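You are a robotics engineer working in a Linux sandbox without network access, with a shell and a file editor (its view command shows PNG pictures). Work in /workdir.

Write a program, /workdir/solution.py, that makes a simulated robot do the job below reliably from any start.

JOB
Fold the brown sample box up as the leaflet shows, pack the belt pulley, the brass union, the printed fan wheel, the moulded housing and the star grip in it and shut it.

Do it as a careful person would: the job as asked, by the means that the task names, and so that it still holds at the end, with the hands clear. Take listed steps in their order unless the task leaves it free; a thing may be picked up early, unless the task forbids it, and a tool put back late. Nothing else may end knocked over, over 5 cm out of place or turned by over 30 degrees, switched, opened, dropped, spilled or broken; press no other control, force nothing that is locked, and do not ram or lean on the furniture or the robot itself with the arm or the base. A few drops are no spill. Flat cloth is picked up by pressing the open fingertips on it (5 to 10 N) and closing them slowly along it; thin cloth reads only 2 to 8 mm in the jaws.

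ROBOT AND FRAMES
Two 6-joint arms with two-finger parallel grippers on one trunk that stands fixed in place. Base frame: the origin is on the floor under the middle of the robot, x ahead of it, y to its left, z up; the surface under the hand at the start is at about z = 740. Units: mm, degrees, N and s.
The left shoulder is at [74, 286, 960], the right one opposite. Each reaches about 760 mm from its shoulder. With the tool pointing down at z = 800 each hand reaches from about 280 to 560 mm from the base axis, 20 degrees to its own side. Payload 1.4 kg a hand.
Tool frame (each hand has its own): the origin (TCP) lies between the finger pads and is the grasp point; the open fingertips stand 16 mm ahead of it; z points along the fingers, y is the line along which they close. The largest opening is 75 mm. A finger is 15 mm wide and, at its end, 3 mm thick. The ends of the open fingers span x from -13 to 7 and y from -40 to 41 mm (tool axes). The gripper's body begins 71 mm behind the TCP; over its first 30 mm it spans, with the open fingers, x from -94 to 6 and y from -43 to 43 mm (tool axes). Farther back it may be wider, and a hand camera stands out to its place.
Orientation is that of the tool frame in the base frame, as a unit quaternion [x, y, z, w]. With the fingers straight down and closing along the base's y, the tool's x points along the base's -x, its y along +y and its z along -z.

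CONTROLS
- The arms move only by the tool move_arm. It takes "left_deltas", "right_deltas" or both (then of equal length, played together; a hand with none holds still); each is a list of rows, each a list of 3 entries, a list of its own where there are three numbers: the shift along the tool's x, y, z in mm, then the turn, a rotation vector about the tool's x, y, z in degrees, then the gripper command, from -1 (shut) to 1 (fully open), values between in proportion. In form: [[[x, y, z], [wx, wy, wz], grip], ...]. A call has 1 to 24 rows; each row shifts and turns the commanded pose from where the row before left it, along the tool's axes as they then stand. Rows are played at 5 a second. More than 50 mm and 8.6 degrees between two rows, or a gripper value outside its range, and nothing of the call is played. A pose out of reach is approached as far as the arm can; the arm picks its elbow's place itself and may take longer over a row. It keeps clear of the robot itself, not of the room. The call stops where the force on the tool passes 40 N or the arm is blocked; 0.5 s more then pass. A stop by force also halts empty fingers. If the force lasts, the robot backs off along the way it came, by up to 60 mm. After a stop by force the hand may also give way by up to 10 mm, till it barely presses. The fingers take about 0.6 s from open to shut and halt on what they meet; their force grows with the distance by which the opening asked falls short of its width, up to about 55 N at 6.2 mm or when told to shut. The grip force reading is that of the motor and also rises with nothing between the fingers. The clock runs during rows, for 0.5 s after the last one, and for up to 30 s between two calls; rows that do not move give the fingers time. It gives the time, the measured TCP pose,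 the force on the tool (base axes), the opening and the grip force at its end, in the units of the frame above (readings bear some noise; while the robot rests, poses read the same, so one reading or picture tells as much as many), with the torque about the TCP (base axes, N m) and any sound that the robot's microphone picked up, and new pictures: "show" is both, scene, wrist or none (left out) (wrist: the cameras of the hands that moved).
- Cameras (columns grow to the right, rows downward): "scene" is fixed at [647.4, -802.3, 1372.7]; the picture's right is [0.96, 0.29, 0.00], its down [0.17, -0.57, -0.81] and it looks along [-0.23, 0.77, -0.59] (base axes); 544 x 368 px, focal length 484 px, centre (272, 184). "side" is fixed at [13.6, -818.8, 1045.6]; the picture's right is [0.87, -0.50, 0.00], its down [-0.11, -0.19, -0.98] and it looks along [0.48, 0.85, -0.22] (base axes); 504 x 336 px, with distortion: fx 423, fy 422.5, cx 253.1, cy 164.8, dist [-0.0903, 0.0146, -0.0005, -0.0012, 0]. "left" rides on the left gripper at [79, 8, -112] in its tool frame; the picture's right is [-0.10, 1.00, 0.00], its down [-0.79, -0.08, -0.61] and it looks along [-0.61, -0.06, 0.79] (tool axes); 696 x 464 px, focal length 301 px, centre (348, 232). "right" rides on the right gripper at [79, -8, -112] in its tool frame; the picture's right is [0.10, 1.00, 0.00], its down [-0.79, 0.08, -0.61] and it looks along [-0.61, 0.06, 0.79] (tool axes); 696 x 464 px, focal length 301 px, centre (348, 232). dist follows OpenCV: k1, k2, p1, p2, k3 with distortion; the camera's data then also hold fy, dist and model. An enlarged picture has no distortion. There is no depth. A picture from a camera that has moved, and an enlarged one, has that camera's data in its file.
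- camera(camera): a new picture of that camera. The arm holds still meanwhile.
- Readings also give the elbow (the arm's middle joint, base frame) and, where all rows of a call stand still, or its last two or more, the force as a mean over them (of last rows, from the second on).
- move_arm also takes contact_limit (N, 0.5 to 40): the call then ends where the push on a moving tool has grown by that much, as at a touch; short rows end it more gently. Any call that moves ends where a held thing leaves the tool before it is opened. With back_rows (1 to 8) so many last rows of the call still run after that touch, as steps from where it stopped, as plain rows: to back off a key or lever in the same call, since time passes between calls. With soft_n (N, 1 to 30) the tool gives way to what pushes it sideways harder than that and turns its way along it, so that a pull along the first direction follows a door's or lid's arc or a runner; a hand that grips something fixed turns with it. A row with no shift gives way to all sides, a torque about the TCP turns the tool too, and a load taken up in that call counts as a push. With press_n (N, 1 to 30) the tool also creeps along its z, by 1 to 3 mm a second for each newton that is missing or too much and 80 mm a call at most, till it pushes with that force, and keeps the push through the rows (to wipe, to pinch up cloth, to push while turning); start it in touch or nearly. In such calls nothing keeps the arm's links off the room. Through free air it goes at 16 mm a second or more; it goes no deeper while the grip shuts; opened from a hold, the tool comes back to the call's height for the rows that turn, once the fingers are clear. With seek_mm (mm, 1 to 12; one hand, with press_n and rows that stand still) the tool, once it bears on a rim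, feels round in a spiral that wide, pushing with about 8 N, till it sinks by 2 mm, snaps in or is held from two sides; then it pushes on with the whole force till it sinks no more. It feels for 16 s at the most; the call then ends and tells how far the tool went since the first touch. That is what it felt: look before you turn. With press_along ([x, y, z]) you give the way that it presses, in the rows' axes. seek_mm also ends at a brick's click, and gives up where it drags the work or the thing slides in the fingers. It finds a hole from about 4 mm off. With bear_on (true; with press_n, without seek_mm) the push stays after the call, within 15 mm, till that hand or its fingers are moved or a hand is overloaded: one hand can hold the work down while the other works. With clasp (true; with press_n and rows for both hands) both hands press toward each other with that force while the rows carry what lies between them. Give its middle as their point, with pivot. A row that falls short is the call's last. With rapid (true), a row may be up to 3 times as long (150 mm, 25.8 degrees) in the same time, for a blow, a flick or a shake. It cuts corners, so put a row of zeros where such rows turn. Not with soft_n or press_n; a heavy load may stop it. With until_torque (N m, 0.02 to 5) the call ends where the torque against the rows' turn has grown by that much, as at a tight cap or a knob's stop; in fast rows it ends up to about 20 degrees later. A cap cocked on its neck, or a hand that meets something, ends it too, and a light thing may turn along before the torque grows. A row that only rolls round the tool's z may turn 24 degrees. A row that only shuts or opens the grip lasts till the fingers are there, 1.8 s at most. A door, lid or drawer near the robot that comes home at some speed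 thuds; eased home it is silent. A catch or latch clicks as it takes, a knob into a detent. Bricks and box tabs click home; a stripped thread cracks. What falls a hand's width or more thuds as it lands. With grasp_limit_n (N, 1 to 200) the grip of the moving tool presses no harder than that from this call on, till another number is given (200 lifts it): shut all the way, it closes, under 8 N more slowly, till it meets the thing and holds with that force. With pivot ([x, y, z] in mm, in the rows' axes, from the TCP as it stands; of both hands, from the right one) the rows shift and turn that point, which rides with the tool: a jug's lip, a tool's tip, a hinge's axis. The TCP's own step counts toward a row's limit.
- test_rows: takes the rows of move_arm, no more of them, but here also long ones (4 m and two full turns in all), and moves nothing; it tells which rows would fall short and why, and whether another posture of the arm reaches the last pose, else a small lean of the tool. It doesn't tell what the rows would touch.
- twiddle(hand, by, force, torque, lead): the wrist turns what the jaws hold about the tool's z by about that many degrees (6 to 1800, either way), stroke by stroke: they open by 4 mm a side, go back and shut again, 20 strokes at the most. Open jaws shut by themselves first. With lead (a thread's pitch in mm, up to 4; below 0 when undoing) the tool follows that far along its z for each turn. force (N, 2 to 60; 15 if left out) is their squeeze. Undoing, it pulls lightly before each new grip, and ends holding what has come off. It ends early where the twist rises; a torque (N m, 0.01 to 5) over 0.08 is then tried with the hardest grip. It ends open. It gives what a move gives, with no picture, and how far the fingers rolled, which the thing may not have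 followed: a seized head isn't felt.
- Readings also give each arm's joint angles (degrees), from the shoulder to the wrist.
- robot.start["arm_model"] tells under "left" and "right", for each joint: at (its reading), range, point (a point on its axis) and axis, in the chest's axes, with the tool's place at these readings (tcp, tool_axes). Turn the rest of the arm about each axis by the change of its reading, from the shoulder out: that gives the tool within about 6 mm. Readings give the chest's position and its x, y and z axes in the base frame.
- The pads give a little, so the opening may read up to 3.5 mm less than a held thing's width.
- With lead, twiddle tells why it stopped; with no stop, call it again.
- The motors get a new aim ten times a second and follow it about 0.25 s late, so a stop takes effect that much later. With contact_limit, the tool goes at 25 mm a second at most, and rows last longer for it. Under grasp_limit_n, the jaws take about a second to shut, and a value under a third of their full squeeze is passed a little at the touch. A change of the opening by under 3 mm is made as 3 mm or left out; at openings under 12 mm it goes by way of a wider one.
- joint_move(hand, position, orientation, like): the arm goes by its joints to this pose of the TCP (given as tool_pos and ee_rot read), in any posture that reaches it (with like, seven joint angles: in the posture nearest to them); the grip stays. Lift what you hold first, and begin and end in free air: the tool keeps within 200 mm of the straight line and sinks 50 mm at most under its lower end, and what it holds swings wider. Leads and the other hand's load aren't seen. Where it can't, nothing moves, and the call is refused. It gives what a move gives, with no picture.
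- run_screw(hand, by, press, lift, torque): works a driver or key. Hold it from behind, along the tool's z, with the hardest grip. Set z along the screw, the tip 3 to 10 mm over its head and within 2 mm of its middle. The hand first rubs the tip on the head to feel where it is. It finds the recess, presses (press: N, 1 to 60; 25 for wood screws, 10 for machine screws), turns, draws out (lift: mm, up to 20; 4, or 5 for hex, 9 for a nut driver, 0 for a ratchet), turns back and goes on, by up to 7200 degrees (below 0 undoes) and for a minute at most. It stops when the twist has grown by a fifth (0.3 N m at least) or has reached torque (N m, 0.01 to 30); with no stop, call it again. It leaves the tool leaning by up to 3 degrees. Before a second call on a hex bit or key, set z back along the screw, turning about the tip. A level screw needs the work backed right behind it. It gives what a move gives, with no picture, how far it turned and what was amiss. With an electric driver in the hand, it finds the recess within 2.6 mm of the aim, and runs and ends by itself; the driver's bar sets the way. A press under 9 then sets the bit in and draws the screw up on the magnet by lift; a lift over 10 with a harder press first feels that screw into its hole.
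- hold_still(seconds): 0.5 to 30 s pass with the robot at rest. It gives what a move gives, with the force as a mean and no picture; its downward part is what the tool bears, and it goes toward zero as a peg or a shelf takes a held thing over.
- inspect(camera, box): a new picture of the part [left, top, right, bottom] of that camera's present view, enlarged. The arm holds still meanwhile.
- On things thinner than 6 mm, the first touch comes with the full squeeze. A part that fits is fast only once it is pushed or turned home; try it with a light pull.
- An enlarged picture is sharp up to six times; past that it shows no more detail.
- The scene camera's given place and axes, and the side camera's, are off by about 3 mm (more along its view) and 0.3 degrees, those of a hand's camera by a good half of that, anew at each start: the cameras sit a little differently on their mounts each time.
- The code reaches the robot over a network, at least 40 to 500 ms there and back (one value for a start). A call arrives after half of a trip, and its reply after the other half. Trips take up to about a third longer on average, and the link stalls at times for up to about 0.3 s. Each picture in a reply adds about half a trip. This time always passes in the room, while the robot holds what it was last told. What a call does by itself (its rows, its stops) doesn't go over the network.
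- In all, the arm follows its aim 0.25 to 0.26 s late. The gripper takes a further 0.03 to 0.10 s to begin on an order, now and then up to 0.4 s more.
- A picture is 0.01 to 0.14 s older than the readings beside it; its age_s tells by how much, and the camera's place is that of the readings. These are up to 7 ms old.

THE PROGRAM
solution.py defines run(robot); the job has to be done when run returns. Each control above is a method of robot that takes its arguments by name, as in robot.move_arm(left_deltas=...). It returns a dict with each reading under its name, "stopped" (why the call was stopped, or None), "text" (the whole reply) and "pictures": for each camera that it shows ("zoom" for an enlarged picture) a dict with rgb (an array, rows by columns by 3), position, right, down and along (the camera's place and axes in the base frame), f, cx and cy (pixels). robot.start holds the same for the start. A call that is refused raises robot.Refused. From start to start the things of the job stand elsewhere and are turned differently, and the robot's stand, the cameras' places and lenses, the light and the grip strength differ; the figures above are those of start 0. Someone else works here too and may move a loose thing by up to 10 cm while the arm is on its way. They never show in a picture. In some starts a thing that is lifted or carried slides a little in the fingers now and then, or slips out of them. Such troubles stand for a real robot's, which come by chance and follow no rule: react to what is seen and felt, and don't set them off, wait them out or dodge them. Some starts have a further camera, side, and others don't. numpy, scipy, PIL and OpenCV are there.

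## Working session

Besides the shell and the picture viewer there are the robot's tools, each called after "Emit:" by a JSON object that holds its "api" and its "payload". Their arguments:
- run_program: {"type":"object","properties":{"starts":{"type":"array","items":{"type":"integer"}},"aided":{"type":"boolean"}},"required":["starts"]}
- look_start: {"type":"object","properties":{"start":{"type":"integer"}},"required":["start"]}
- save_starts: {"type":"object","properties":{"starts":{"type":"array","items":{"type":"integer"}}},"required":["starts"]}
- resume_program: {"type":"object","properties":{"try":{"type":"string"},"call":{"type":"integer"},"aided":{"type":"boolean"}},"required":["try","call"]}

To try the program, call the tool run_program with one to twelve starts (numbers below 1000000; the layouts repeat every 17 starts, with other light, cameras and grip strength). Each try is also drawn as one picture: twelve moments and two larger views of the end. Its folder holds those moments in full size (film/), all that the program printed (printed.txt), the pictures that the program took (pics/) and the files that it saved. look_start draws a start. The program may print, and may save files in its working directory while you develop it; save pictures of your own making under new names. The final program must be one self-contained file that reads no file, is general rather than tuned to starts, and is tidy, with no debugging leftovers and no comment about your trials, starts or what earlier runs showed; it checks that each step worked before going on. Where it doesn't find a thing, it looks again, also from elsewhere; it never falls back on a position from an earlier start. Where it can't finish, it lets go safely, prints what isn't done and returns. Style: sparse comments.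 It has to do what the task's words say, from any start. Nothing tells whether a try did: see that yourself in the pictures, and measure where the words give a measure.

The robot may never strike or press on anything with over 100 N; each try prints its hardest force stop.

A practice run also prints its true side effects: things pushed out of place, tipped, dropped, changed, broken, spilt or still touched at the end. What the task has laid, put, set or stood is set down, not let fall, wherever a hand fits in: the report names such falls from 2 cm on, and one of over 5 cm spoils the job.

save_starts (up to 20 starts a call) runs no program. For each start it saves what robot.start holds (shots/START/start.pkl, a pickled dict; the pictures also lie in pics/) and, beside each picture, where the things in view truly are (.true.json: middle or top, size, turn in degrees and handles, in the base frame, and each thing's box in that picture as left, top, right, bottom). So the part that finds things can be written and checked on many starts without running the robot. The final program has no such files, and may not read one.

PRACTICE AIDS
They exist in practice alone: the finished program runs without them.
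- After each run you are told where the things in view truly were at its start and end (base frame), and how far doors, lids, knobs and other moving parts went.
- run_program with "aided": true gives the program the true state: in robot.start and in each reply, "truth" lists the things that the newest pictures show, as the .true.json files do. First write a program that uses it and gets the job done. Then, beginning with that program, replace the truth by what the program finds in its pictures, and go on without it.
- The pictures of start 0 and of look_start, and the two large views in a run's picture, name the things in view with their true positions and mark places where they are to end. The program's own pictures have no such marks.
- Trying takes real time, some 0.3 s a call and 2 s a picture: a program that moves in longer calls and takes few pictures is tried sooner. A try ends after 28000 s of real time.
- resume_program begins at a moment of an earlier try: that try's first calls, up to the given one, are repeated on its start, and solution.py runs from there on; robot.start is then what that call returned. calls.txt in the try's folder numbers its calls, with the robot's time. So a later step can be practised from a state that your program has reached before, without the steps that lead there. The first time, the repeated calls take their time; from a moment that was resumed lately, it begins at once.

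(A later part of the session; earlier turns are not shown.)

```bash
cd /workdir && sed -n 312,622p src/f_job.py
```

```text
    def sweep_side(self, k, top=150):
        o, s, name = OTHER[k], SIGN[k], f'{k} side'

        def under(angle, gap=0, force=4, **more):
            dip = np.interp(angle, [15, 90, 150], [55, 78, 88])
            F = self.flap(name, angle)
            M, pt = touching(inward(k, dip), F, np.interp(angle, [15, 60], [41, 36]), 0, 45.6, apart=gap)
            slant = max(0, dip - 4 - angle)
            push = rot(X, s * slant) @ F[:3, 2] * force / cos(slant)
            return Way(pose(None, Z * max(0, 2 - at(M, TIP)[2])) @ M, 0, push, pt, **more)
        hold = self.hold(o, 0, -s * 15, (0, s * 1.5, -16))
        self.arrive({o: hold[0], k: tip_at(inward(k, 55), [0, s * 150, 40])})
        start = self.world.angle(name)
        self.go({o: hold[1:], k: [tip_at(inward(k, 55), [0, s * 144, 10], speed=10), tip_at(inward(k, 55), [0, s * 144, 2], push=-Z, speed=6)]})
        self.go({k: under(start, force=0, speed=5).but(push=-Z)}, rest=1)
        rep(self, 'under', k, names=[name], zoom=([0, s * 130, 10], 90))  #D
        self.go({k: [under(a, speed=6) for a in np.linspace(start + 4, 60, 5)]})
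        rep(self, 'a60', k, names=[name])  #D
        self.go({k: [under(a, force=3.5, speed=8) for a in np.linspace(75, top, 7)]}, rest=2)
        rep(self, f'a{top}', k, names=[name], zoom=([0, s * 70, 10], 150))  #D
        folded_over = at(self.here(k).M, TIP)[2] > 20
        self.go({k: [under(a, force=0, speed=15) for a in (130, 110, 90, 70)] + [under(70, 5, 0).shifted(Z * 50)]})
        self.go({o: self.let_up(o)})
        self.world.loosen(3, 2)
        self.world.expect(name, 72 if folded_over else start, 4 if folded_over else 15)
        rep(self, 'rest', names=[name])  #D
        check(folded_over, 'the finger missed the wall')

    def tip_by_wall(self, k, name, hold, top=34, u=20, rake=15):
        """Lifts the box by a side wall till the flap that the other hand holds down keeps a bend."""
        o, wall = OTHER[k], f'{k} side'
        axis, point = CREASES[name]

        def grip(angle=0, width=0, out=0, force=0, **more):
            F = self.flap(wall, self.world.angle(wall))
            M = hand(at(F, [22 + out, 0, 0]) + X * u, X * sin(rake) - F[:3, 0] * cos(rake), -X)
            D = about(axis, -angle, point)
            lever = at(D @ M, TIP) - point
            lift = np.cross(lever, axis)
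            return Way(D @ M, width, lift * force * 260 / (lift @ lift), **more)
        self.arrive({o: hold[0], k: grip(0, 40, 50)})
        self.go({o: hold[1:], k: [grip(0, 40, speed=12), grip(0, 40)]})
        self.go({k: grip()}, rest=2)
        self.holds_card(k)
        self.go({k: [grip(a * top, force=1, speed=8) for a in (.35, .7, 1)]})
        rep(self, 'top', k, names=[name, wall], zoom=([0, 0, 50], 330))  #D
        self.holds_card(k)
        self.go({k: grip(.55 * top, speed=8)})
        self.go({o: self.let_up(o)})
        self.go({k: [grip(0, speed=8), grip(0), grip(0, 40), grip(0, 40), grip(0, 40, 55)]})
        self.world.loosen(4, 2)
        self.world.expect(name, .55 * (top - 12), 4)
        rep(self, 'set', names=[name, wall])  #D

    def raise_side(self, k):
        name = f'{k} side'
        if self.world.angle(name) < 15 and k == 'left':
            self.tip_by_edge('right')
        elif self.world.angle(name) < 15:
            self.tip_by_wall('left', name, self.hold(k, 20, -116))
        self.sweep_side(k)

    def turn_ear(self, k, end):
        name = f'{k} {end} ear'
        first, top, rest = (30, 114, 58) if end == 'front' else (0, 138, 73)
        first = max(first, self.world.angle(name))

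        def grip(angle, width=0, out=0, **more):
            F = self.flap(name, angle)
            up = F[:3, 1] * np.sign(F[2, 1])
            return Way(hand(at(F, [42, 0, 0]) + up * (out - 4), -up, -F[:3, 0]), width, **more)
        self.travel({k: grip(first, 60, 50)})
        self.go({k: [grip(first, 60, speed=12), grip(first)]}, rest=1)
        rep(self, f'{end} ear', k, names=[name, f'{k} side'])  #D
        self.go({k: [grip(a, speed=14) for a in np.linspace(first, top, 6)[1:]]}, rest=1)
        rep(self, 'top', k, names=[name, f'{k} side'], zoom=([0, SIGN[k] * 70, 20], 200))  #D
        self.holds_card(k)
        self.go({k: [grip(a, speed=15) for a in np.linspace(top, rest, 4)[1:]] + [grip(rest, 24), grip(rest, 24), grip(rest, 24, 50)]})
        self.world.expect(name, rest, 5)
        rep(self, 'rest', names=[name, f'{k} side'])  #D

    def fold_ears(self, k):
        o, s = OTHER[k], SIGN[k]
        hold = self.hold(o, -20, -s * 25, (0, 0, -10), 60)
        self.arrive({o: hold[0], k: tip_at(inward(k, 75), [-10, s * 120, 90], 75)})
        self.go({o: hold[1:]})
        for end in ('front', 'back'):
            if self.world.angle(f'{k} {end} ear') < 50:
                self.turn_ear(k, end)
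        self.go({o: self.let_up(o, 70)})

    def roll_front(self):
        """Raises the front wall against the ears, rolls the inner wall over them and presses its tabs into the floor."""
        k, o = 'left', 'right'
        if self.world.angle('front') < 12:
            self.tip_by_wall(k, 'front', self.hold(o, -106, -22, (1, 0, -15), R=facing(lean(50, 68), -Y)), 50, 5, -14)
        R = facing(lean(-90, 81), Y)

        def rear(u, z, push=(0, 0), width=0, **more):
            """The finger on the box's side, with its tip at u, z."""
            return tip_at(R, A([u, 50, z]), width, [push[0], 0, push[1]], A([0, width / 2 * np.sign(R[0, 1]), 16]), **more)

        def edge(a, force=1.8, gap=0, **more):
            push = A([cos(8), sin(8)]) * force / sin(a + 8)
            return rear(-73.5 - gap - 98 * cos(a), 98 * sin(a) - np.interp(a, [40, 90], [12, 22]), push, **more)

        def over(b):
            n = A([cos(b), -sin(b)])
            u, z = A([-69, 46.9]) + 33 * A([sin(b), cos(b)]) - 2 * n
            return rear(u, z, 6 * n + [.8, 0], max(0, min(u + 80, b)), speed=6)

        def hook(a, force=0, clear=0, **more):
            width = np.interp(a, [40, 70], [75, 30])
            return tip_at(R, A([-69.5 - clear - 95 * cos(a), np.interp(a, [30, 70], [20, 45]), 95 * sin(a) - 9]), width, A([cos(15), 0, sin(15)]) * force / sin(a + 15),
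                          A([0, -width / 2 * np.sign(R[0, 1]), 16]), **more)

        def side(angle, width=0, out=0, push=(0, 0, 0), **more):
            F = self.flap('right side', angle)
            return Way(hand(at(F, [14 + out, 0, 0]) + X * 18, -F[:3, 0], -X), width, push, **more)
        lean_out = self.world.angle('right side')
        hold = [side(lean_out, 30, 60), side(lean_out, 30, speed=12), side(lean_out), side(lean_out), side(lean_out, push=[-1, 0, -12])]
        self.arrive({o: hold[0], k: rear(-85, 110, width=75)})
        start = self.world.angle('front')
        self.go({o: hold[1:], k: [hook(start, 0, 7).shifted(Z * 30)]})
        rep(self, 'held', o, names=['front', 'right side', 'right front ear'])  #D
        self.holds_card(o)
        self.go({k: hook(start, 0, 7, speed=12)})
        self.go({k: [hook(start, 1.5, speed=5)] + [hook(a, 1.9, speed=8) for a in np.linspace(start + 8, 82, 6)]})
        rep(self, 'hooked', k, names=['front', 'top'])  #D
        self.go({k: [hook(60, speed=15), hook(40, speed=15), hook(40, 0, 5).shifted(Z * 25), edge(40, 0, 8).shifted(Z * 25)]}, rest=1)
        rep(self, 'let go', k, names=['front', 'top'])  #D
        self.go({k: [edge(40, 0, 8, speed=12), edge(40, 1, speed=5)] + [edge(a, speed=8) for a in np.linspace(50, 90, 5)]})
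        self.go({o: side(90, push=[-1, 0, -12], speed=8)})
        names = ['front', 'top', 'inner', 'left front ear', 'left side', 'right front ear', 'right side']  #D
        rep(self, 'up', k, names=names)  #D
        for b in (30, 60, 90):
            self.go({k: [over(b - 15), over(b)]})
            rep(self, f'b{b}', k, names=names, zoom=([-60, 0, 40], 220))  #D
        for _ in range(6):
            self.go({k: [rear(-38, 38, [.5, -7], 40, speed=4), rear(-39, 28, [0, -6], 34, speed=4)]}, rest=1)
            rep(self, 'z28', k, names=names, zoom=([-60, 0, 40], 220))  #D
            if at(self.here(k).M, TIP)[2] < 36:
                break
            self.go({k: rear(-38, 45, [1, -3], 42, speed=5)}, rest=5)
            rep(self, 'eased', k, names=names)  #D
        self.go({k: rear(-41, 14, [0, -4], 30, speed=5)})
        rep(self, 'z14', k, names=names, zoom=([-60, 0, 40], 220))  #D
        wall = tip_at(R, A([-65.6, 50, 14]), push=-2 * Z)
        self.go({k: [rear(-71 + w, 14, [0, -2], w, speed=3) for w in (20, 10)] + [wall]}, rest=2)
        rep(self, 'shut', k, names=names, zoom=([-60, 0, 40], 220))  #D
        self.holds_card(k)
        self.go({o: [side(90), side(90, 30), side(90, 30), side(90, 30, 60)]})
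        clicks, spot = self.hands.clicks, at(self.here(k).M, TIP) * [1, 0, 0] + [0, -45, 50]
        for u in (0, 3, -3):
            press = [tip_at(inward(o, 50), spot + [u, 0, up], 0, -Z * f, speed=v) for up, f, v in ((14, 0, 20), (0, 0, 6), (0, 8, 6), (0, 21, 6))]
            self.go({o: press[:2]})
            self.hands.limit = 10
            self.go({o: press[2:], k: wall}, rest=3)
            rep(self, 'seat', o, names=names)  #D
            self.go({o: [press[1], press[0].but(speed=6)]})
            if self.hands.clicks > clicks:
                break
        self.hands.limit = 200
        self.go({k: [wall.but(width=36, push=np.zeros(3))] * 3})
        self.go({o: press[1:]}, rest=2)
        rep(self, 'seat', o, names=names)  #D
        self.go({o: [press[1], press[0], press[0].shifted([0, -40, 30])], k: [wall.but(width=36, push=np.zeros(3)).shifted(Z * z) for z in (0, 0, 60)]})
        rep(self, 'free', o, names=names)  #D
        for name, angle in (('front', 89.6), ('top', 85), ('inner', 94)):
            self.world.expect(name, angle, 1.5)
        for name in ('left side', 'right side', 'left front ear', 'right front ear'):
            self.world.expect(name, 89.3, .7)
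        self.world.loosen(6, 4)
        check(self.hands.clicks > clicks, 'the tabs did not click home')

    def overlook(self, u=0):
        """Looks at the box with the free hands."""
        self.world.loosen(4, 2)
        self.arrive({k: tip_at(facing(lean(-90 * s, 78), [-1, .6 * s, 0]), [u + 25, 105 * s, 100], 75)
                     for k, s in SIGN.items() if k != self.holder})

    def clasp(self, k, width=0, out=0, push=(0, 0, 0), **more):
        """A grip on the double front wall, the hand leaning out to its side."""
        R = facing(lean(-90 * SIGN[k], 48), Y * SIGN[k])
        return tip_at(R, A([-65.6, 54 * SIGN[k], 28 + out]), width, push, **more)

    def take_hold(self, k):
        if self.holder != k:
            o = OTHER[k]
            self.let_go()
            self.travel({k: self.clasp(k, 40, 42), o: tip_at(inward(o, 80), [30, 125 * SIGN[o], 95], 75)})
            self.go({k: [self.clasp(k, 40, speed=15), self.clasp(k), self.clasp(k), self.clasp(k, push=(0, 0, -10))]})
            self.holds_card(k)
            self.holder = k

    def let_go(self):
        k, self.holder = self.holder, None
        if k:
            self.go({k: [self.clasp(k), self.clasp(k, 36), self.clasp(k, 36), self.clasp(k, 36, 45)]})

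    def slide(self, goal):
        """Slides the tray there by its front wall, and keeps hold of it."""
        k = 'left' if goal[1, 3] > self.world.box()[1, 3] + 20 else 'right'
        self.take_hold(k)
        self.go({k: [self.clasp(k), self.clasp(k, speed=12).moved(inv(self.world.box()) @ goal)]}, rest=1)
        self.world.place(goal)
        self.world.loosen(5, 2)

    def squeeze_ear(self, k):
        """Folds a back ear flat against its side wall, so that it springs back to square."""
        s, name = SIGN[k], f'{k} back ear'

        def jaws(u, inner, outer=99, z=24, drag=0, **more):
            return tip_at(inward(k, 90), [u + 5, s * (inner + outer) / 2, z], outer - inner, (-drag, 0, 0), **more)
        self.travel({k: jaws(98, 55, z=65)})
        self.go({k: [jaws(98, 55, speed=15), jaws(66, 55, drag=.5, speed=8), jaws(42, 56, 96, drag=1, speed=8),
                     jaws(32, 66, 93, drag=1, speed=5), jaws(30, 82.7, 92.7, drag=.5)]}, rest=2)
        rep(self, 'ear flat', k, names=[name], zoom=([50, s * 70, 20], 160))  #D
        self.go({k: [jaws(32, 66, 95), jaws(45, 55, speed=10), jaws(76, 55, speed=10), jaws(76, 55, z=70)]})
        self.world.expect(name, 90, 2)
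        rep(self, 'ear rest', k, names=[name])  #D

    def square_ears(self):
        self.home = pose(None, (340, 0, TABLE))
        self.slide(self.home)
        for k in SIGN:
            self.take_hold(OTHER[k])
            self.overlook(20)
            self.go({OTHER[k]: self.clasp(OTHER[k], push=(0, 0, -10))})
            self.squeeze_ear(k)

    def raise_back(self):
        k, o = 'right', 'left'
        s = SIGN[k]
        self.take_hold(o)
        R = facing(lean(-55 * s, 38), lean(-145 * s, 0))

        def behind(back, lid=0, force=0, gap=0, tilt=0, **more):
            F = about(Y, -tilt, [-70, 0, 0]) @ flap_frame(f'{k} wing', {**self.world.angles(), 'back': back, 'lid': lid, f'{k} wing': 0})
            M, pt = touching(R, F, 14, -10 * s, 38.4, apart=gap)
            return Way(M, 0, (F[:3, 2] - .5 * s * Y) * force, pt, **more)
        under = behind(0, gap=15, tilt=20)
        self.travel({k: under.shifted([-10, 50 * s, 30])})
        self.go({o: self.clasp(o, speed=6).moved(about(Y, -20, [-70, 0, 0]))})
        self.go({k: [under.shifted([-10, 50 * s, 5], speed=12), under.but(speed=12)]})
        rep(self, 'under', k, names=['back', 'lid'], zoom=([120, 0, 40], 300))  #D
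        self.go({o: [self.clasp(o, speed=6), self.clasp(o, push=(1, 0, -10))], k: behind(38, force=1.3, speed=8)})
        self.go({k: [behind(a, 7, 1.4, speed=12) for a in (55, 70, 82, 90)] + [behind(90, 20, 2.2, speed=8)]}, rest=1)
        rep(self, 'back up', k, names=['back', 'lid', 'right back ear', 'left back ear'], zoom=([80, 0, 80], 300))  #D
        away = behind(38, 2, gap=12)
        self.go({k: [behind(75, 8, speed=15), behind(42, 2, speed=15), away, away.shifted([0, 60 * s, 10]), away.shifted([-70, 65 * s, 60])]})
        self.world.expect('back', 39, 5)
        self.world.expect('lid', 2, 2)
        rep(self, 'rest', k, names=['back', 'lid', 'right wing'], zoom=([120, 0, 90], 220))  #D

    def fold_tuck(self):
        """Lifts the lid on one finger till the tuck lies in line with the jaws, then pinches and turns it."""
        k, low = 'right', self.world.angle('back')
        self.take_hold(OTHER[k])

        def grip(back, angle, width=0, r=20, lift=0, **more):
            F = flap_frame('tuck', {**self.world.angles(), 'back': back, 'tuck': angle})
            return Way(hand(at(F, [r, 0, lift]) + Y * 55 * SIGN[k], -F[:3, 0] * cos(47) - Y * sin(47) * SIGN[k], -Y * SIGN[k]), width, **more)

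        def under(t):
            back, angle, width = low + (68 - low) * t, 65 - 53 * t, 68 - 44 * t
            return grip(back, angle, width, 13 + 6 * t, width / 2 - 38 * sin(angle) - 2, speed=14)
        self.travel({k: grip(low, 65, 68, 52, -15)}, ceiling=150)
        self.go({k: [grip(low, 65, 68, 13, -15, speed=12)] + [under(t) for t in (0, .33, .66, 1)]}, rest=2)
        rep(self, 'lifted', k, names=['tuck', 'back', 'lid'], zoom=([120, 0, 90], 260))  #D
        self.go({k: grip(68, 12)}, rest=2)
        rep(self, 'pinched', k, names=['tuck', 'back', 'lid'], zoom=([120, 0, 90], 260))  #D
        self.holds_card(k)
        self.go({k: [grip(b, a, speed=20) for b, a in ((60, 35), (52, 58), (45, 82), (42, 106), (42, 128))]}, rest=1)
        rep(self, 'turned', k, names=['tuck', 'back', 'lid'], zoom=([120, 0, 90], 260))  #D
        self.holds_card(k)
        self.go({k: [grip(42, 100, speed=20), grip(42, 70, speed=20), grip(42, 70, 30), grip(42, 70, 30), grip(42, 70, 30, 55)]})
        self.world.expect('tuck', 69, 4)
        self.world.expect('back', 38, 4)
        self.let_go()

    def at_wings(self, down, way, *args, **more):
        """Both hands' ways at the wings, with the lid rocked that much of the way down to the table."""
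        D = blend(folded(self.world.angles())['lid'], np.eye(4), down, CREASES['back'][1])
        return {k: way(k, *args, **more).seen_from(D) for k in SIGN}

    def fold_wings(self):
        """Bends both wings up, rocks the lid on to the table and lays them flat, so that they spring back to square."""
        both, grip, push = self.at_wings, wing_grip, wing_push
        first = np.clip(min(self.world.angle(f'{k} wing') for k in SIGN), 36, 80)
        names = ['left wing', 'right wing', 'back', 'lid', 'tuck']  #D
        self.travel(both(0, grip, first, 60, 58, -15), ceiling=110)
        self.go(both(0, grip, first, 60, 16, -15, speed=12), rest=2)
        self.go(legs(both(0, grip, first, 30, 16, -8), both(0, grip, first)), rest=2)
        rep(self, 'pinched', 'left', names=names, zoom=([120, 0, 60], 260))  #D
        for k in SIGN:
            self.holds_card(k)
        self.go(legs(*[both(t, grip, first + (80 - first) * t, speed=15) for t in (.25, .5, .75, 1)]), rest=1)
        rep(self, 'rocked', 'left', names=names, zoom=([120, 0, 60], 260))  #D
        for k, hold in (('left', grip('right', 80, speed=8)), ('right', push('left', 174, 0))):
            s = SIGN[k]
            self.go({OTHER[k]: hold.but(push=(0, 2.5 * s, -16)), k: push(k, 66, 2, 68, 14, speed=4)})
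            self.track(*[{k: push(k, a, 5.8, speed=5)} for a in (80, 100, 120, 140)])
            self.go({k: [push(k, 158, 5.8, speed=5), push(k, 174, 12, speed=5)], OTHER[k]: hold.but(push=(0, s, -12))}, rest=2)
            rep(self, 'flat', k, names=names, zoom=([120, 0, 60], 260))  #D
        self.go(legs(*[both(1, push, a, f, speed=8) for a, f in ((160, 3), (130, 1.5), (105, .5), (90, 0))],
                     both(1, grip, 80, 22, 22, 4), both(1, grip, 80, 0, 22)), rest=2)
        self.go(legs(*[both(t, grip, 80, 0, 22, speed=15) for t in (.66, .33, 0)]), rest=1)
        rep(self, 'rocked back', 'left', names=names, zoom=([120, 0, 60], 260))  #D
        self.go(legs(both(0, grip, 80, 26, 22), both(0, grip, 80, 26, 22), both(0, grip, 80, 26, 62)))
        self.world.expect('back', self.world.angle('back') - 4, 3)
```

```bash
cd /workdir && cat src/c_see.py src/b_model.py
```

```text
# ---------------------------------------------------------------- seeing

def tints(pic, blur=.6):
    """The picture with its colour cast taken out, and where it shows card (1) or the green table (-1)."""
    rgb = cv2.GaussianBlur(pic['rgb'].astype(np.float32), (0, 0), blur)
    green = rgb[..., 1] - rgb[..., ::2].mean(2) > .11 * (rgb.mean(2) + 10)
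    if green.sum() > 3000:
        gain = A([136, 180, 165]) / np.median(rgb[green], 0)
        rgb *= gain / gain.mean()
    r, g, b = (rgb / (rgb.mean(2, keepdims=True) + 10)).transpose(2, 0, 1)
    card, table = (r - g > .06) & (r - b > .22), (r - g < -.1) & (2 * g - r - b > .15) & (rgb[..., 1] > 42)
    return rgb, np.ascontiguousarray(card - table.astype(np.float32))


def project(pic, P):
    return P[..., :2] / np.maximum(P[..., 2:], 5) * pic['f'] + [pic['cx'] - .5, pic['cy'] - .5]


def sample(image, m):
    m = m.astype(np.float32)
    return cv2.remap(image, m[..., 0], m[..., 1], cv2.INTER_LINEAR, borderValue=np.nan)


def fingertip(pic, guess):
    """The pixel where a finger's outline has narrowed to 8 px."""
    u, v = np.round(guess).astype(int)
    patch = pic['rgb'][v - 16:v + 16, u - 20:u + 21].mean(2)
    lo, hi = np.percentile(patch, [4, 70])
    dark = cv2.resize(patch, None, fx=4, fy=4) < (lo + hi) / 2
    width = dark.sum(1) / 4
    i = np.argmax(width >= 8)
    if hi < 2 * lo + 20 or width[:8].any() or not 0 < i < 110:
        return None
    rows = np.arange(i - 4, i + 5)
    column = np.nonzero(dark[rows])[1].mean()
    row = np.polyval(np.polyfit(width[rows], rows, 1), 8)
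    return A([u - 20, v - 16]) + (A([column, row]) - 1.5) / 4


def agrees(votes):
    return votes[0].sum() > 15 + 3 * votes[1].sum()


class View:
    """One hand camera picture with the joint angles at which it was taken."""

    def __init__(self, k, pic, tool, q, width):
        self.k, self.pic, self.q = k, pic, q
        self.mount = inv(tool) @ hand(pic['position'], pic['along'], pic['right'], (0, 0, 0))
        self.rgb, self.kind = tints(pic)
        self.red = self.rgb[..., 0] - self.rgb[..., 1]
        self.fingers, points = np.zeros(self.kind.shape, np.uint8), finger_points(width + .1)
        for s in (1, -1):
            outline = project(pic, at(inv(self.mount), points[(points[:, 1] * s > 0) & (points[:, 2] < 8)]))
            cv2.fillConvexPoly(self.fingers, cv2.convexHull(np.round(outline).astype(np.int32)), 1)
        self.kind[self.fingers > 0] = 0

    def silhouette(self, C, F):
        mask = np.zeros(self.kind.shape, np.uint8)
        for name, (_, rim) in PANELS.items():
            P = at(C @ F[name], rim)
            if P[:, 2].max() > 20:
                m = project(self.pic, P)
                cv2.fillPoly(mask, [np.round(np.clip(m, -2e4, 2e4) * 8).astype(np.int32)], 1, shift=3)
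        return mask


class World:
    """Kalman filter over both arms' errors (base, joints, camera mount), the box's pose and its creases."""
    ARM = {'left': 0, 'right': 18}
    BOX = 36
    FLAP = {name: 42 + i for i, name in enumerate(FLAPS)}

    def __init__(self, table):
        arm = [8, 5, 1.5, .2, .4, .01, .8, .5, .6, 2.5, 2.5, 2.5, 1.2, 1.2, 3, .15, .15, .15]
        self.x = np.zeros(42 + len(FLAPS))
        for k, i in self.ARM.items():
            self.x[i:i + 9] = [-2, 0, -.4, .17 * SIGN[k], -.95, 0, 0, .5, -.25]
        self.x[self.BOX + 2] = table
        self.P = np.diag(A(arm * 2 + [30, 30, .3, .01, .01, 10] + [.05] * len(FLAPS)) ** 2)
        self.last = {}
        self.play = dict.fromkeys(FLAPS, 0)

    def base(self, k, x):
        origin = pose(None, (60, 300 * SIGN[k], 960))
        return origin @ twist(x[self.ARM[k]:]) @ inv(origin)

    def tool(self, k, q, x=None):
        x = self.x if x is None else x
        i = self.ARM[k]
        return self.base(k, x) @ fk(k, q + x[i + 6:i + 12])

    def joints(self, k, M):
        i = self.ARM[k]
        q = ik(k, inv(self.base(k, self.x)) @ M)[0] - self.x[i + 6:i + 12]
        return q - sag(k, q)

    def camera(self, view, x=None):
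        x = self.x if x is None else x
        return self.tool(view.k, view.q, x) @ view.mount @ twist(x[self.ARM[view.k] + 12:])

    def box(self, x=None):
        b = (self.x if x is None else x)[self.BOX:]
        return pose(rot(Z, b[5]) @ rot(Y, b[4]) @ rot(X, b[3]), b[:3])

    def angles(self, x=None):
        return dict(zip(FLAPS, (self.x if x is None else x)[42:]))

    def angle(self, name):
        return self.x[self.FLAP[name]]

    def rim(self):
        """Points on the flaps' edges, in the base frame."""
        F = folded(self.angles())
        return np.vstack([at(self.box() @ F[name], RIM[RIM_FLAP == i]) for i, name in enumerate(FLAPS)])

    def reset(self, i, value, spread):
        self.x[i] = value
        self.P[i], self.P[:, i] = 0, 0
        self.P[i, i] = spread ** 2

    def expect(self, name, value, spread):
        self.reset(self.FLAP[name], value, spread)
        self.play[name] = 1.5 * spread

    def place(self, B):
        self.x[self.BOX:self.BOX + 2] = B[:2, 3]
        self.x[self.BOX + 5] = np.degrees(np.arctan2(B[1, 0], B[0, 0]))

    def loosen(self, mm, deg):
        for j, spread in ((0, mm), (1, mm), (5, deg)):
            self.P[self.BOX + j, self.BOX + j] += spread ** 2

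    def fit_mount(self, view):
        s, i = SIGN[view.k], self.ARM[view.k] + 12
        for mark in ([5, -38.9 * s, 14], [5.05, 39.4 * s, 14]):
            def pixel(d):
                return project(view.pic, at(inv(view.mount @ twist(d)), mark))
            d = self.x[i:i + 6]
            seen = fingertip(view.pic, pixel(d))
            if seen is not None:
                H = np.zeros((2, len(self.x)))
                H[:, i:i + 6] = A([pixel(d + e * .01) - pixel(d) for e in np.eye(6)]).T / .01
                S, miss = H @ self.P @ H.T + np.eye(2) * .3, seen - pixel(d)
                if miss @ np.linalg.solve(S, miss) < 14:
                    K = self.P @ H.T @ np.linalg.inv(S)
                    self.x, self.P = self.x + K @ miss, self.P - K @ H @ self.P

    def outline(self, view, x):
        """Points on the box's outline: pixels, outward normals, and how they move with x and with camera play."""
        def seen_from(y):
            return inv(self.camera(view, y)) @ self.box(y)
        C, F = seen_from(x), folded(self.angles(x))
        M = A([C @ F[n] for n in FLAPS])[RIM_FLAP]
        R = M[:, :3, :3]
        P, along, out = (np.einsum('nij,nj->ni', R, v) for v in (RIM, RIM_ALONG, RIM_OUT))
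        P += M[:, :3, 3]
        across = np.cross(P, along)
        across /= np.linalg.norm(across, axis=1)[:, None]
        across *= np.sign((across * out).sum(1))[:, None]
        rise = abs((across * R[:, :, 2]).sum(1))
        P += across * (HALF_CARD * np.where(RIM_CREASE, 1, rise * np.where((P * out).sum(1) < 0, .2, 1)))[:, None]
        m = project(view.pic, P)
        normal = across[:, :2] / np.linalg.norm(across[:, :2], axis=1)[:, None]
        mask = view.silhouette(C, F).astype(np.float32)
        px = view.pic['f'] / np.maximum(P[:, 2], 5)
        beyond = sample(mask, m[:, None] + normal[:, None] * (A([2, 4])[None] + .6 * px[:, None])[..., None])
        keep = (P[:, 2] > 25) & (beyond.sum(1) == 0)
        P, m, normal, px, flap = P[keep], m[keep], normal[keep], px[keep], RIM_FLAP[keep]
        grad = np.c_[normal, -(normal * P[:, :2]).sum(1) / P[:, 2]] * px[:, None]
        play = np.c_[grad, np.radians(np.cross(P, grad))]
        J = np.zeros((len(P), len(x)))
        for j in [*range(self.ARM[view.k], self.ARM[view.k] + 18), *range(self.BOX, self.BOX + 6)]:
            D = seen_from(x + np.eye(len(x))[j] * .01) @ inv(C)
            J[:, j] = play @ np.r_[D[:3, 3], turn_of(D)] / .01
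        for i, name in enumerate(FLAPS):
            rows = flap == i
            while name != 'floor':
                axis, point = (C @ F[name])[:3, :3] @ CREASES[name][0], at(C @ F[name], CREASES[name][1])
                J[rows, self.FLAP[name]] = play[rows] @ np.r_[np.radians(np.cross(point, axis)), axis]
                name = PANELS[name][0]
        return m, normal, px, np.c_[J, play], flap

    @staticmethod
    def edges(view, m, normal, reach):
        """How far along each normal the picture turns from card to table."""
        ts = np.arange(-reach.max() - 3, reach.max() + 3.1, .5)
        S = m[:, None] + normal[:, None] * ts[None, :, None]
        kind, red = sample(view.kind, S), sample(view.red, S)
        fall = np.nan_to_num(red[:, 4:-8] - red[:, 8:-4])
        far = abs(ts[6:-6]) / reach[:, None]
        score = np.where((kind[:, :-12] > .4) & (kind[:, 12:] < -.4) & (far <= 1), fall * (1 - .3 * far), 0)
        k = score.argmax(1)
        window = red[np.arange(len(k))[:, None], k[:, None] + np.arange(13)]
        share = np.clip((window - window[:, -1:]) / (window[:, :1] - window[:, -1:] + 1e-6), 0, 1)
        return np.nan_to_num(ts[k] + .5 * (share.sum(1) - .5)), score.max(1) > 4

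    def fit(self, view, spread, start):
        """Fits the outline. Gives the state, its covariance, and for each flap the points for and against."""
        n = len(self.x)
        prior = np.zeros((n + 6, n + 6))
        prior[:n, :n], prior[n:, n:] = spread, np.diag(A([.3, .3, .3, .05, .05, .05]) ** 2)
        know, d, P = np.linalg.inv(prior), np.r_[start, np.zeros(6)], prior
        for shrink in (1, .6, .35, .2, .1, .05, 0, 0):
            m, normal, px, J, flap = self.outline(view, self.x + d[:n])
            if len(m) < 10:
                return self.x, self.P, np.zeros((2, len(FLAPS)), int)
            m += normal * (J[:, n:] @ d[n:])[:, None]
            reach = np.clip(3 * np.sqrt((J @ (shrink ** 2 * prior + (shrink < 1) * P) * J).sum(1)), 3, 45)
            off, found = self.edges(view, m, normal, reach)
            noise, step = .4 + (.45 * px) ** 2, np.zeros(n + 6)
            for soft in (reach / 2, reach / 4, reach / 6):
                miss = off - J @ step
                w = found / noise / (1 + (miss / np.maximum(soft, .5 + .15 * px)) ** 2) ** 2
                P = np.linalg.inv(know + J.T @ (J * w[:, None]))
                step = P @ (J.T @ (w * off) - know @ d)
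            d += step
        good = found & (abs(off - J @ step) < .8 + .4 * px)
        inside, outside = (sample(view.kind, (m + normal * (J @ step + s * (1.5 + px))[:, None])[None])[0] for s in (-1, 1))
        bad = (inside < -.6) | (outside > .6)
        votes = A([np.bincount(flap[rows], minlength=len(FLAPS)) for rows in (good, bad & ~good)])
        return self.x + d[:n], (P + P.T)[:n, :n] / 2, votes

    def update(self, view):
        """Takes a picture in, looking farther afield if it disagrees. Gives each flap's points for and against."""
        i, n = self.ARM[view.k] + 6, len(self.x)
        moved = np.minimum(abs(view.q - self.last.get(view.k, view.q)), 60)
        self.P[range(i, i + 6), range(i, i + 6)] += A([.03, .03, .03, .08, .08, .08]) ** 2 * moved / 30
        self.last[view.k] = view.q
        loose = np.zeros(n)
        loose[self.BOX:] = [8, 8, 0, 0, 0, 3] + [self.play[name] for name in FLAPS]
        chance, best = np.random.default_rng(0), None
        for attempt in range(7):
            spread = self.P + np.diag(loose ** 2) * min(attempt, 2) ** 2 / 2
            x, P, votes = self.fit(view, spread, chance.normal(0, 1.2 * loose) * (attempt > 2))
            score = votes[0].sum() - votes[1].sum() - 6 * (attempt > 0)
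            if best is None or score > best[0]:
                best = score, x, P, votes
            if best[3][1].sum() < 3 + .05 * best[3][0].sum():
                break
        _, x, P, votes = best
        if agrees(votes):
            self.x, self.P = x, P
        return votes

    def refold(self, views, *names):
        """Searches these creases' angles anew, and takes them if the card is covered much better. Gives the gain."""
        shots = [(view, inv(self.camera(view)) @ self.box()) for view in views]

        def cover(angles):
            F = folded({**self.angles(), **dict(zip(names, angles))})
            return sum(cv2.sumElems(view.kind * view.silhouette(C, F))[0] for view, C in shots)
        best = max(itertools.product(range(0, 109, 6), repeat=len(names)), key=cover)
        gain = cover(best) - cover(())
        if gain > 900:
            for name, angle in zip(names, best):
                self.expect(name, angle, 4)
        return gain


def camera_pose(pic):
    return hand(pic['position'], pic['along'], pic['right'], (0, 0, 0))


def search_box(shots, angles, guess, mm, deg):
    """The box's pose near the guess that best covers the card in the (picture, camera pose) pairs."""
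    F, P = folded(angles), []
    for name, (_, rim) in PANELS.items():
        grid = np.mgrid[-170:290:17, -136:140:17].reshape(2, -1).T.astype(float)
        inside = [p for p in grid if cv2.pointPolygonTest(rim[:, :2].astype(np.float32), tuple(p), False) > 0]
        P += [at(F[name], [*p, HALF_CARD]) for p in inside]
    maps = [(tints(pic, .8)[1], pic, inv(C)) for pic, C in shots]
    for count in (13, 4, 4):
        shifts = np.stack(np.meshgrid(*[np.linspace(-mm, mm, 2 * count + 1)] * 2, [0]), -1).reshape(-1, 1, 3)
        best = -np.inf, guess
        for turn in np.linspace(-deg, deg, count + 1 + count % 2):
            B = guess @ pose(rot(Z, turn))
            Q = at(B, P) + shifts
            score = sum(np.nan_to_num(sample(kind, project(pic, at(C, Q)))).mean(1) for kind, pic, C in maps)
            best = max(best, (score.max(), pose(None, shifts[score.argmax(), 0]) @ B), key=lambda pair: pair[0])
        guess, mm, deg = best[1], 1.5 * mm / count, 2.5 * deg / count
    return guess


def footprint(pic, C, pixels, heights):
    """The outline that a thing showing these pixels can have at both heights."""
    rays = np.c_[(pixels + .5 - [pic['cx'], pic['cy']]) / pic['f'], np.ones(len(pixels))] @ C[:3, :3].T
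    if rays[:, 2].max() > -.3:
        return None
    cuts = [cv2.convexHull((C[:2, 3] + rays[:, :2] * (z - C[2, 3]) / rays[:, 2:]).astype(np.float32)) for z in heights]
    area, shared = cv2.intersectConvexConvex(*cuts)
    return shared[:, 0] if area > 250 else None


def blobs(view, C, level, mask):
    """The patches of the mask that are seen whole: their pixels, their footprint and its length."""
    mask = cv2.morphologyEx(mask.astype(np.uint8), cv2.MORPH_CLOSE, np.ones((3, 3), np.uint8))
    mask = cv2.morphologyEx(mask, cv2.MORPH_OPEN, cv2.getStructuringElement(cv2.MORPH_ELLIPSE, (7, 7)))
    count, labels, boxes, _ = cv2.connectedComponentsWithStats(mask)
    for i in np.flatnonzero(boxes[1:, 4] > 200) + 1:
        patch = labels == i
        if not (patch[[0, -1]].any() or patch[:, [0, -1]].any() or view.fingers[patch].any()):
            part = footprint(view.pic, C, np.argwhere(patch)[:, ::-1], (level + 2, level + 16))
            if part is not None and min(cv2.minAreaRect(part)[1]) > 14:
                yield patch, part, cdist(part, part).max()


def find_parts(view, C, level, box, on_card):
    """Outlines, in the base frame, of the small things on the table and, if asked, on the card."""
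    rgb, kind = tints(view.pic, .8)
    r, g, b = rgb.transpose(2, 0, 1)
    box = cv2.dilate(box, np.ones((9, 9))) > 0
    card = box & (kind > 0)
    yellow = g - b - (np.median((g - b)[card] / (r - b)[card]) if card.sum() > 500 else .53) * (r - b)
    warm, blue = r - b > .24 * (r + 5), b - r > .3 * (b + 5)
    other = (kind > -1) & ~(box & warm & (abs(yellow) < 9))
    found, huddled = list(blobs(view, C, level, other)), other & box & on_card
    for patch, _, length in found:
        huddled |= patch & (54 < length < 130)
    for colour in (warm & (yellow > 0), warm & (yellow < 0), blue, ~warm & ~blue):
        found += blobs(view, C, level, huddled & colour)
    parts = []
    for patch, part, length in found:
        if length < 54 and (on_card or box[patch].mean() < .6) and is_new(part, parts):
            parts.append(part)
    return parts


def middle(part):
    return A(cv2.minAreaRect(part)[0])


def is_new(part, parts):
    return all(np.linalg.norm(middle(part) - middle(other)) > 22 for other in parts)


# ---------------------------------------------------------------- box
# Box frame: x from the front wall to the lid, y to the left, origin under the middle of the floor.

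def mirrored(half):
    return half + [(u, -v) for u, v in half[::-1]]


def panels():
    """name: (parent, outline when flat); the outline's closing edge is the crease."""
    P = {'floor': (None, mirrored([(-69, 91.3), (69, 91.3)])),
         'front': ('floor', mirrored([(-69, 92.7), (-114.5, 92.7)])),
         'top': ('front', mirrored([(-114.5, 88.8), (-121.3, 88.8)])),
         'inner': ('top', mirrored([(-121.3, 89.1), (-163.9, 85.7), (-163.9, 67.5), (-166.9, 65.5),
                                    (-166.9, 34), (-163.9, 32)])),
         'back': ('floor', mirrored([(69, 92.4), (114.5, 92.4)])),
         'lid': ('back', mirrored([(114.5, 87.5), (242, 87.5)])),
         'tuck': ('lid', mirrored([(242, 82.9), (280.4, 71.4)]))}
    half = {'side': ('floor', [(-66.3, 91.3), (-66.3, 136.9), (66.3, 136.9), (66.3, 91.3)]),
            'front ear': ('side', [(-66.3, 94.4), (-124.3, 94.4), (-124.3, 124.9), (-104, 134.9), (-66.3, 134.9)]),
            'back ear': ('side', [(66.3, 94.4), (119.3, 94.4), (119.3, 124.8), (100, 134.9), (66.3, 134.9)]),
            'wing': ('lid', [(121.3, 86), (123, 94.5), (127.5, 101.5), (135, 108.7), (147, 116.8), (162, 124.4),
                             (223, 124.4), (237.3, 86)])}
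    for k, s in SIGN.items():
        for name, (parent, points) in half.items():
            P[f'{k} {name}'] = (f'{k} side' if parent == 'side' else parent, [(u, s * v) for u, v in points])
    return {n: (parent, A([(u, v, HALF_CARD) for u, v in points])) for n, (parent, points) in P.items()}


HALF_CARD = 1.4
PANELS = panels()
FLAPS = list(PANELS)[1:]
CREASES = {}
for _name in FLAPS:
    _rim = PANELS[_name][1]
    _axis = unit(_rim[-1] - _rim[0])
    CREASES[_name] = (_axis * np.sign(np.cross(_axis, _rim.mean(0) - _rim[0])[2]), _rim[0])


def folded(angles):
    """Each panel's move away from its flat place."""
    F = {'floor': np.eye(4)}
    for n in FLAPS:
        F[n] = F[PANELS[n][0]] @ about(CREASES[n][0], angles[n], CREASES[n][1])
    return F


def flap_frame(name, angles):
    """Origin in the middle of the crease, x toward the free edge, z the way it folds."""
    axis, rim = CREASES[name][0], PANELS[name][1]
    return folded(angles)[name] @ pose(np.stack([np.cross(Z, axis), -axis, Z], 1), (rim[0] + rim[-1]) / 2)


def rim_points():
    rows = []
    for i, name in enumerate(FLAPS):
        rim = PANELS[name][1]
        spin = np.sign(np.cross(rim, np.roll(rim, -1, 0))[:, 2].sum())
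        for j, (a, b) in enumerate(zip(rim, np.roll(rim, -1, 0))):
            crease = j == len(rim) - 1
            shared = any(PANELS[c][0] == name and abs(np.cross(CREASES[c][0], [a, b] - CREASES[c][1])).max() < 2
                         for c in FLAPS)
            length = np.linalg.norm(b - a)
            if length > 8 and not shared:
                d = (b - a) / length
                rows += [(a + d * t, d, spin * np.cross(d, Z), i, crease)
                         for t in np.linspace(2.5, length - 2.5, max(2, int(length / 4)))]
    return [A(column) for column in zip(*rows)]


RIM, RIM_ALONG, RIM_OUT, RIM_FLAP, RIM_CREASE = rim_points()
```

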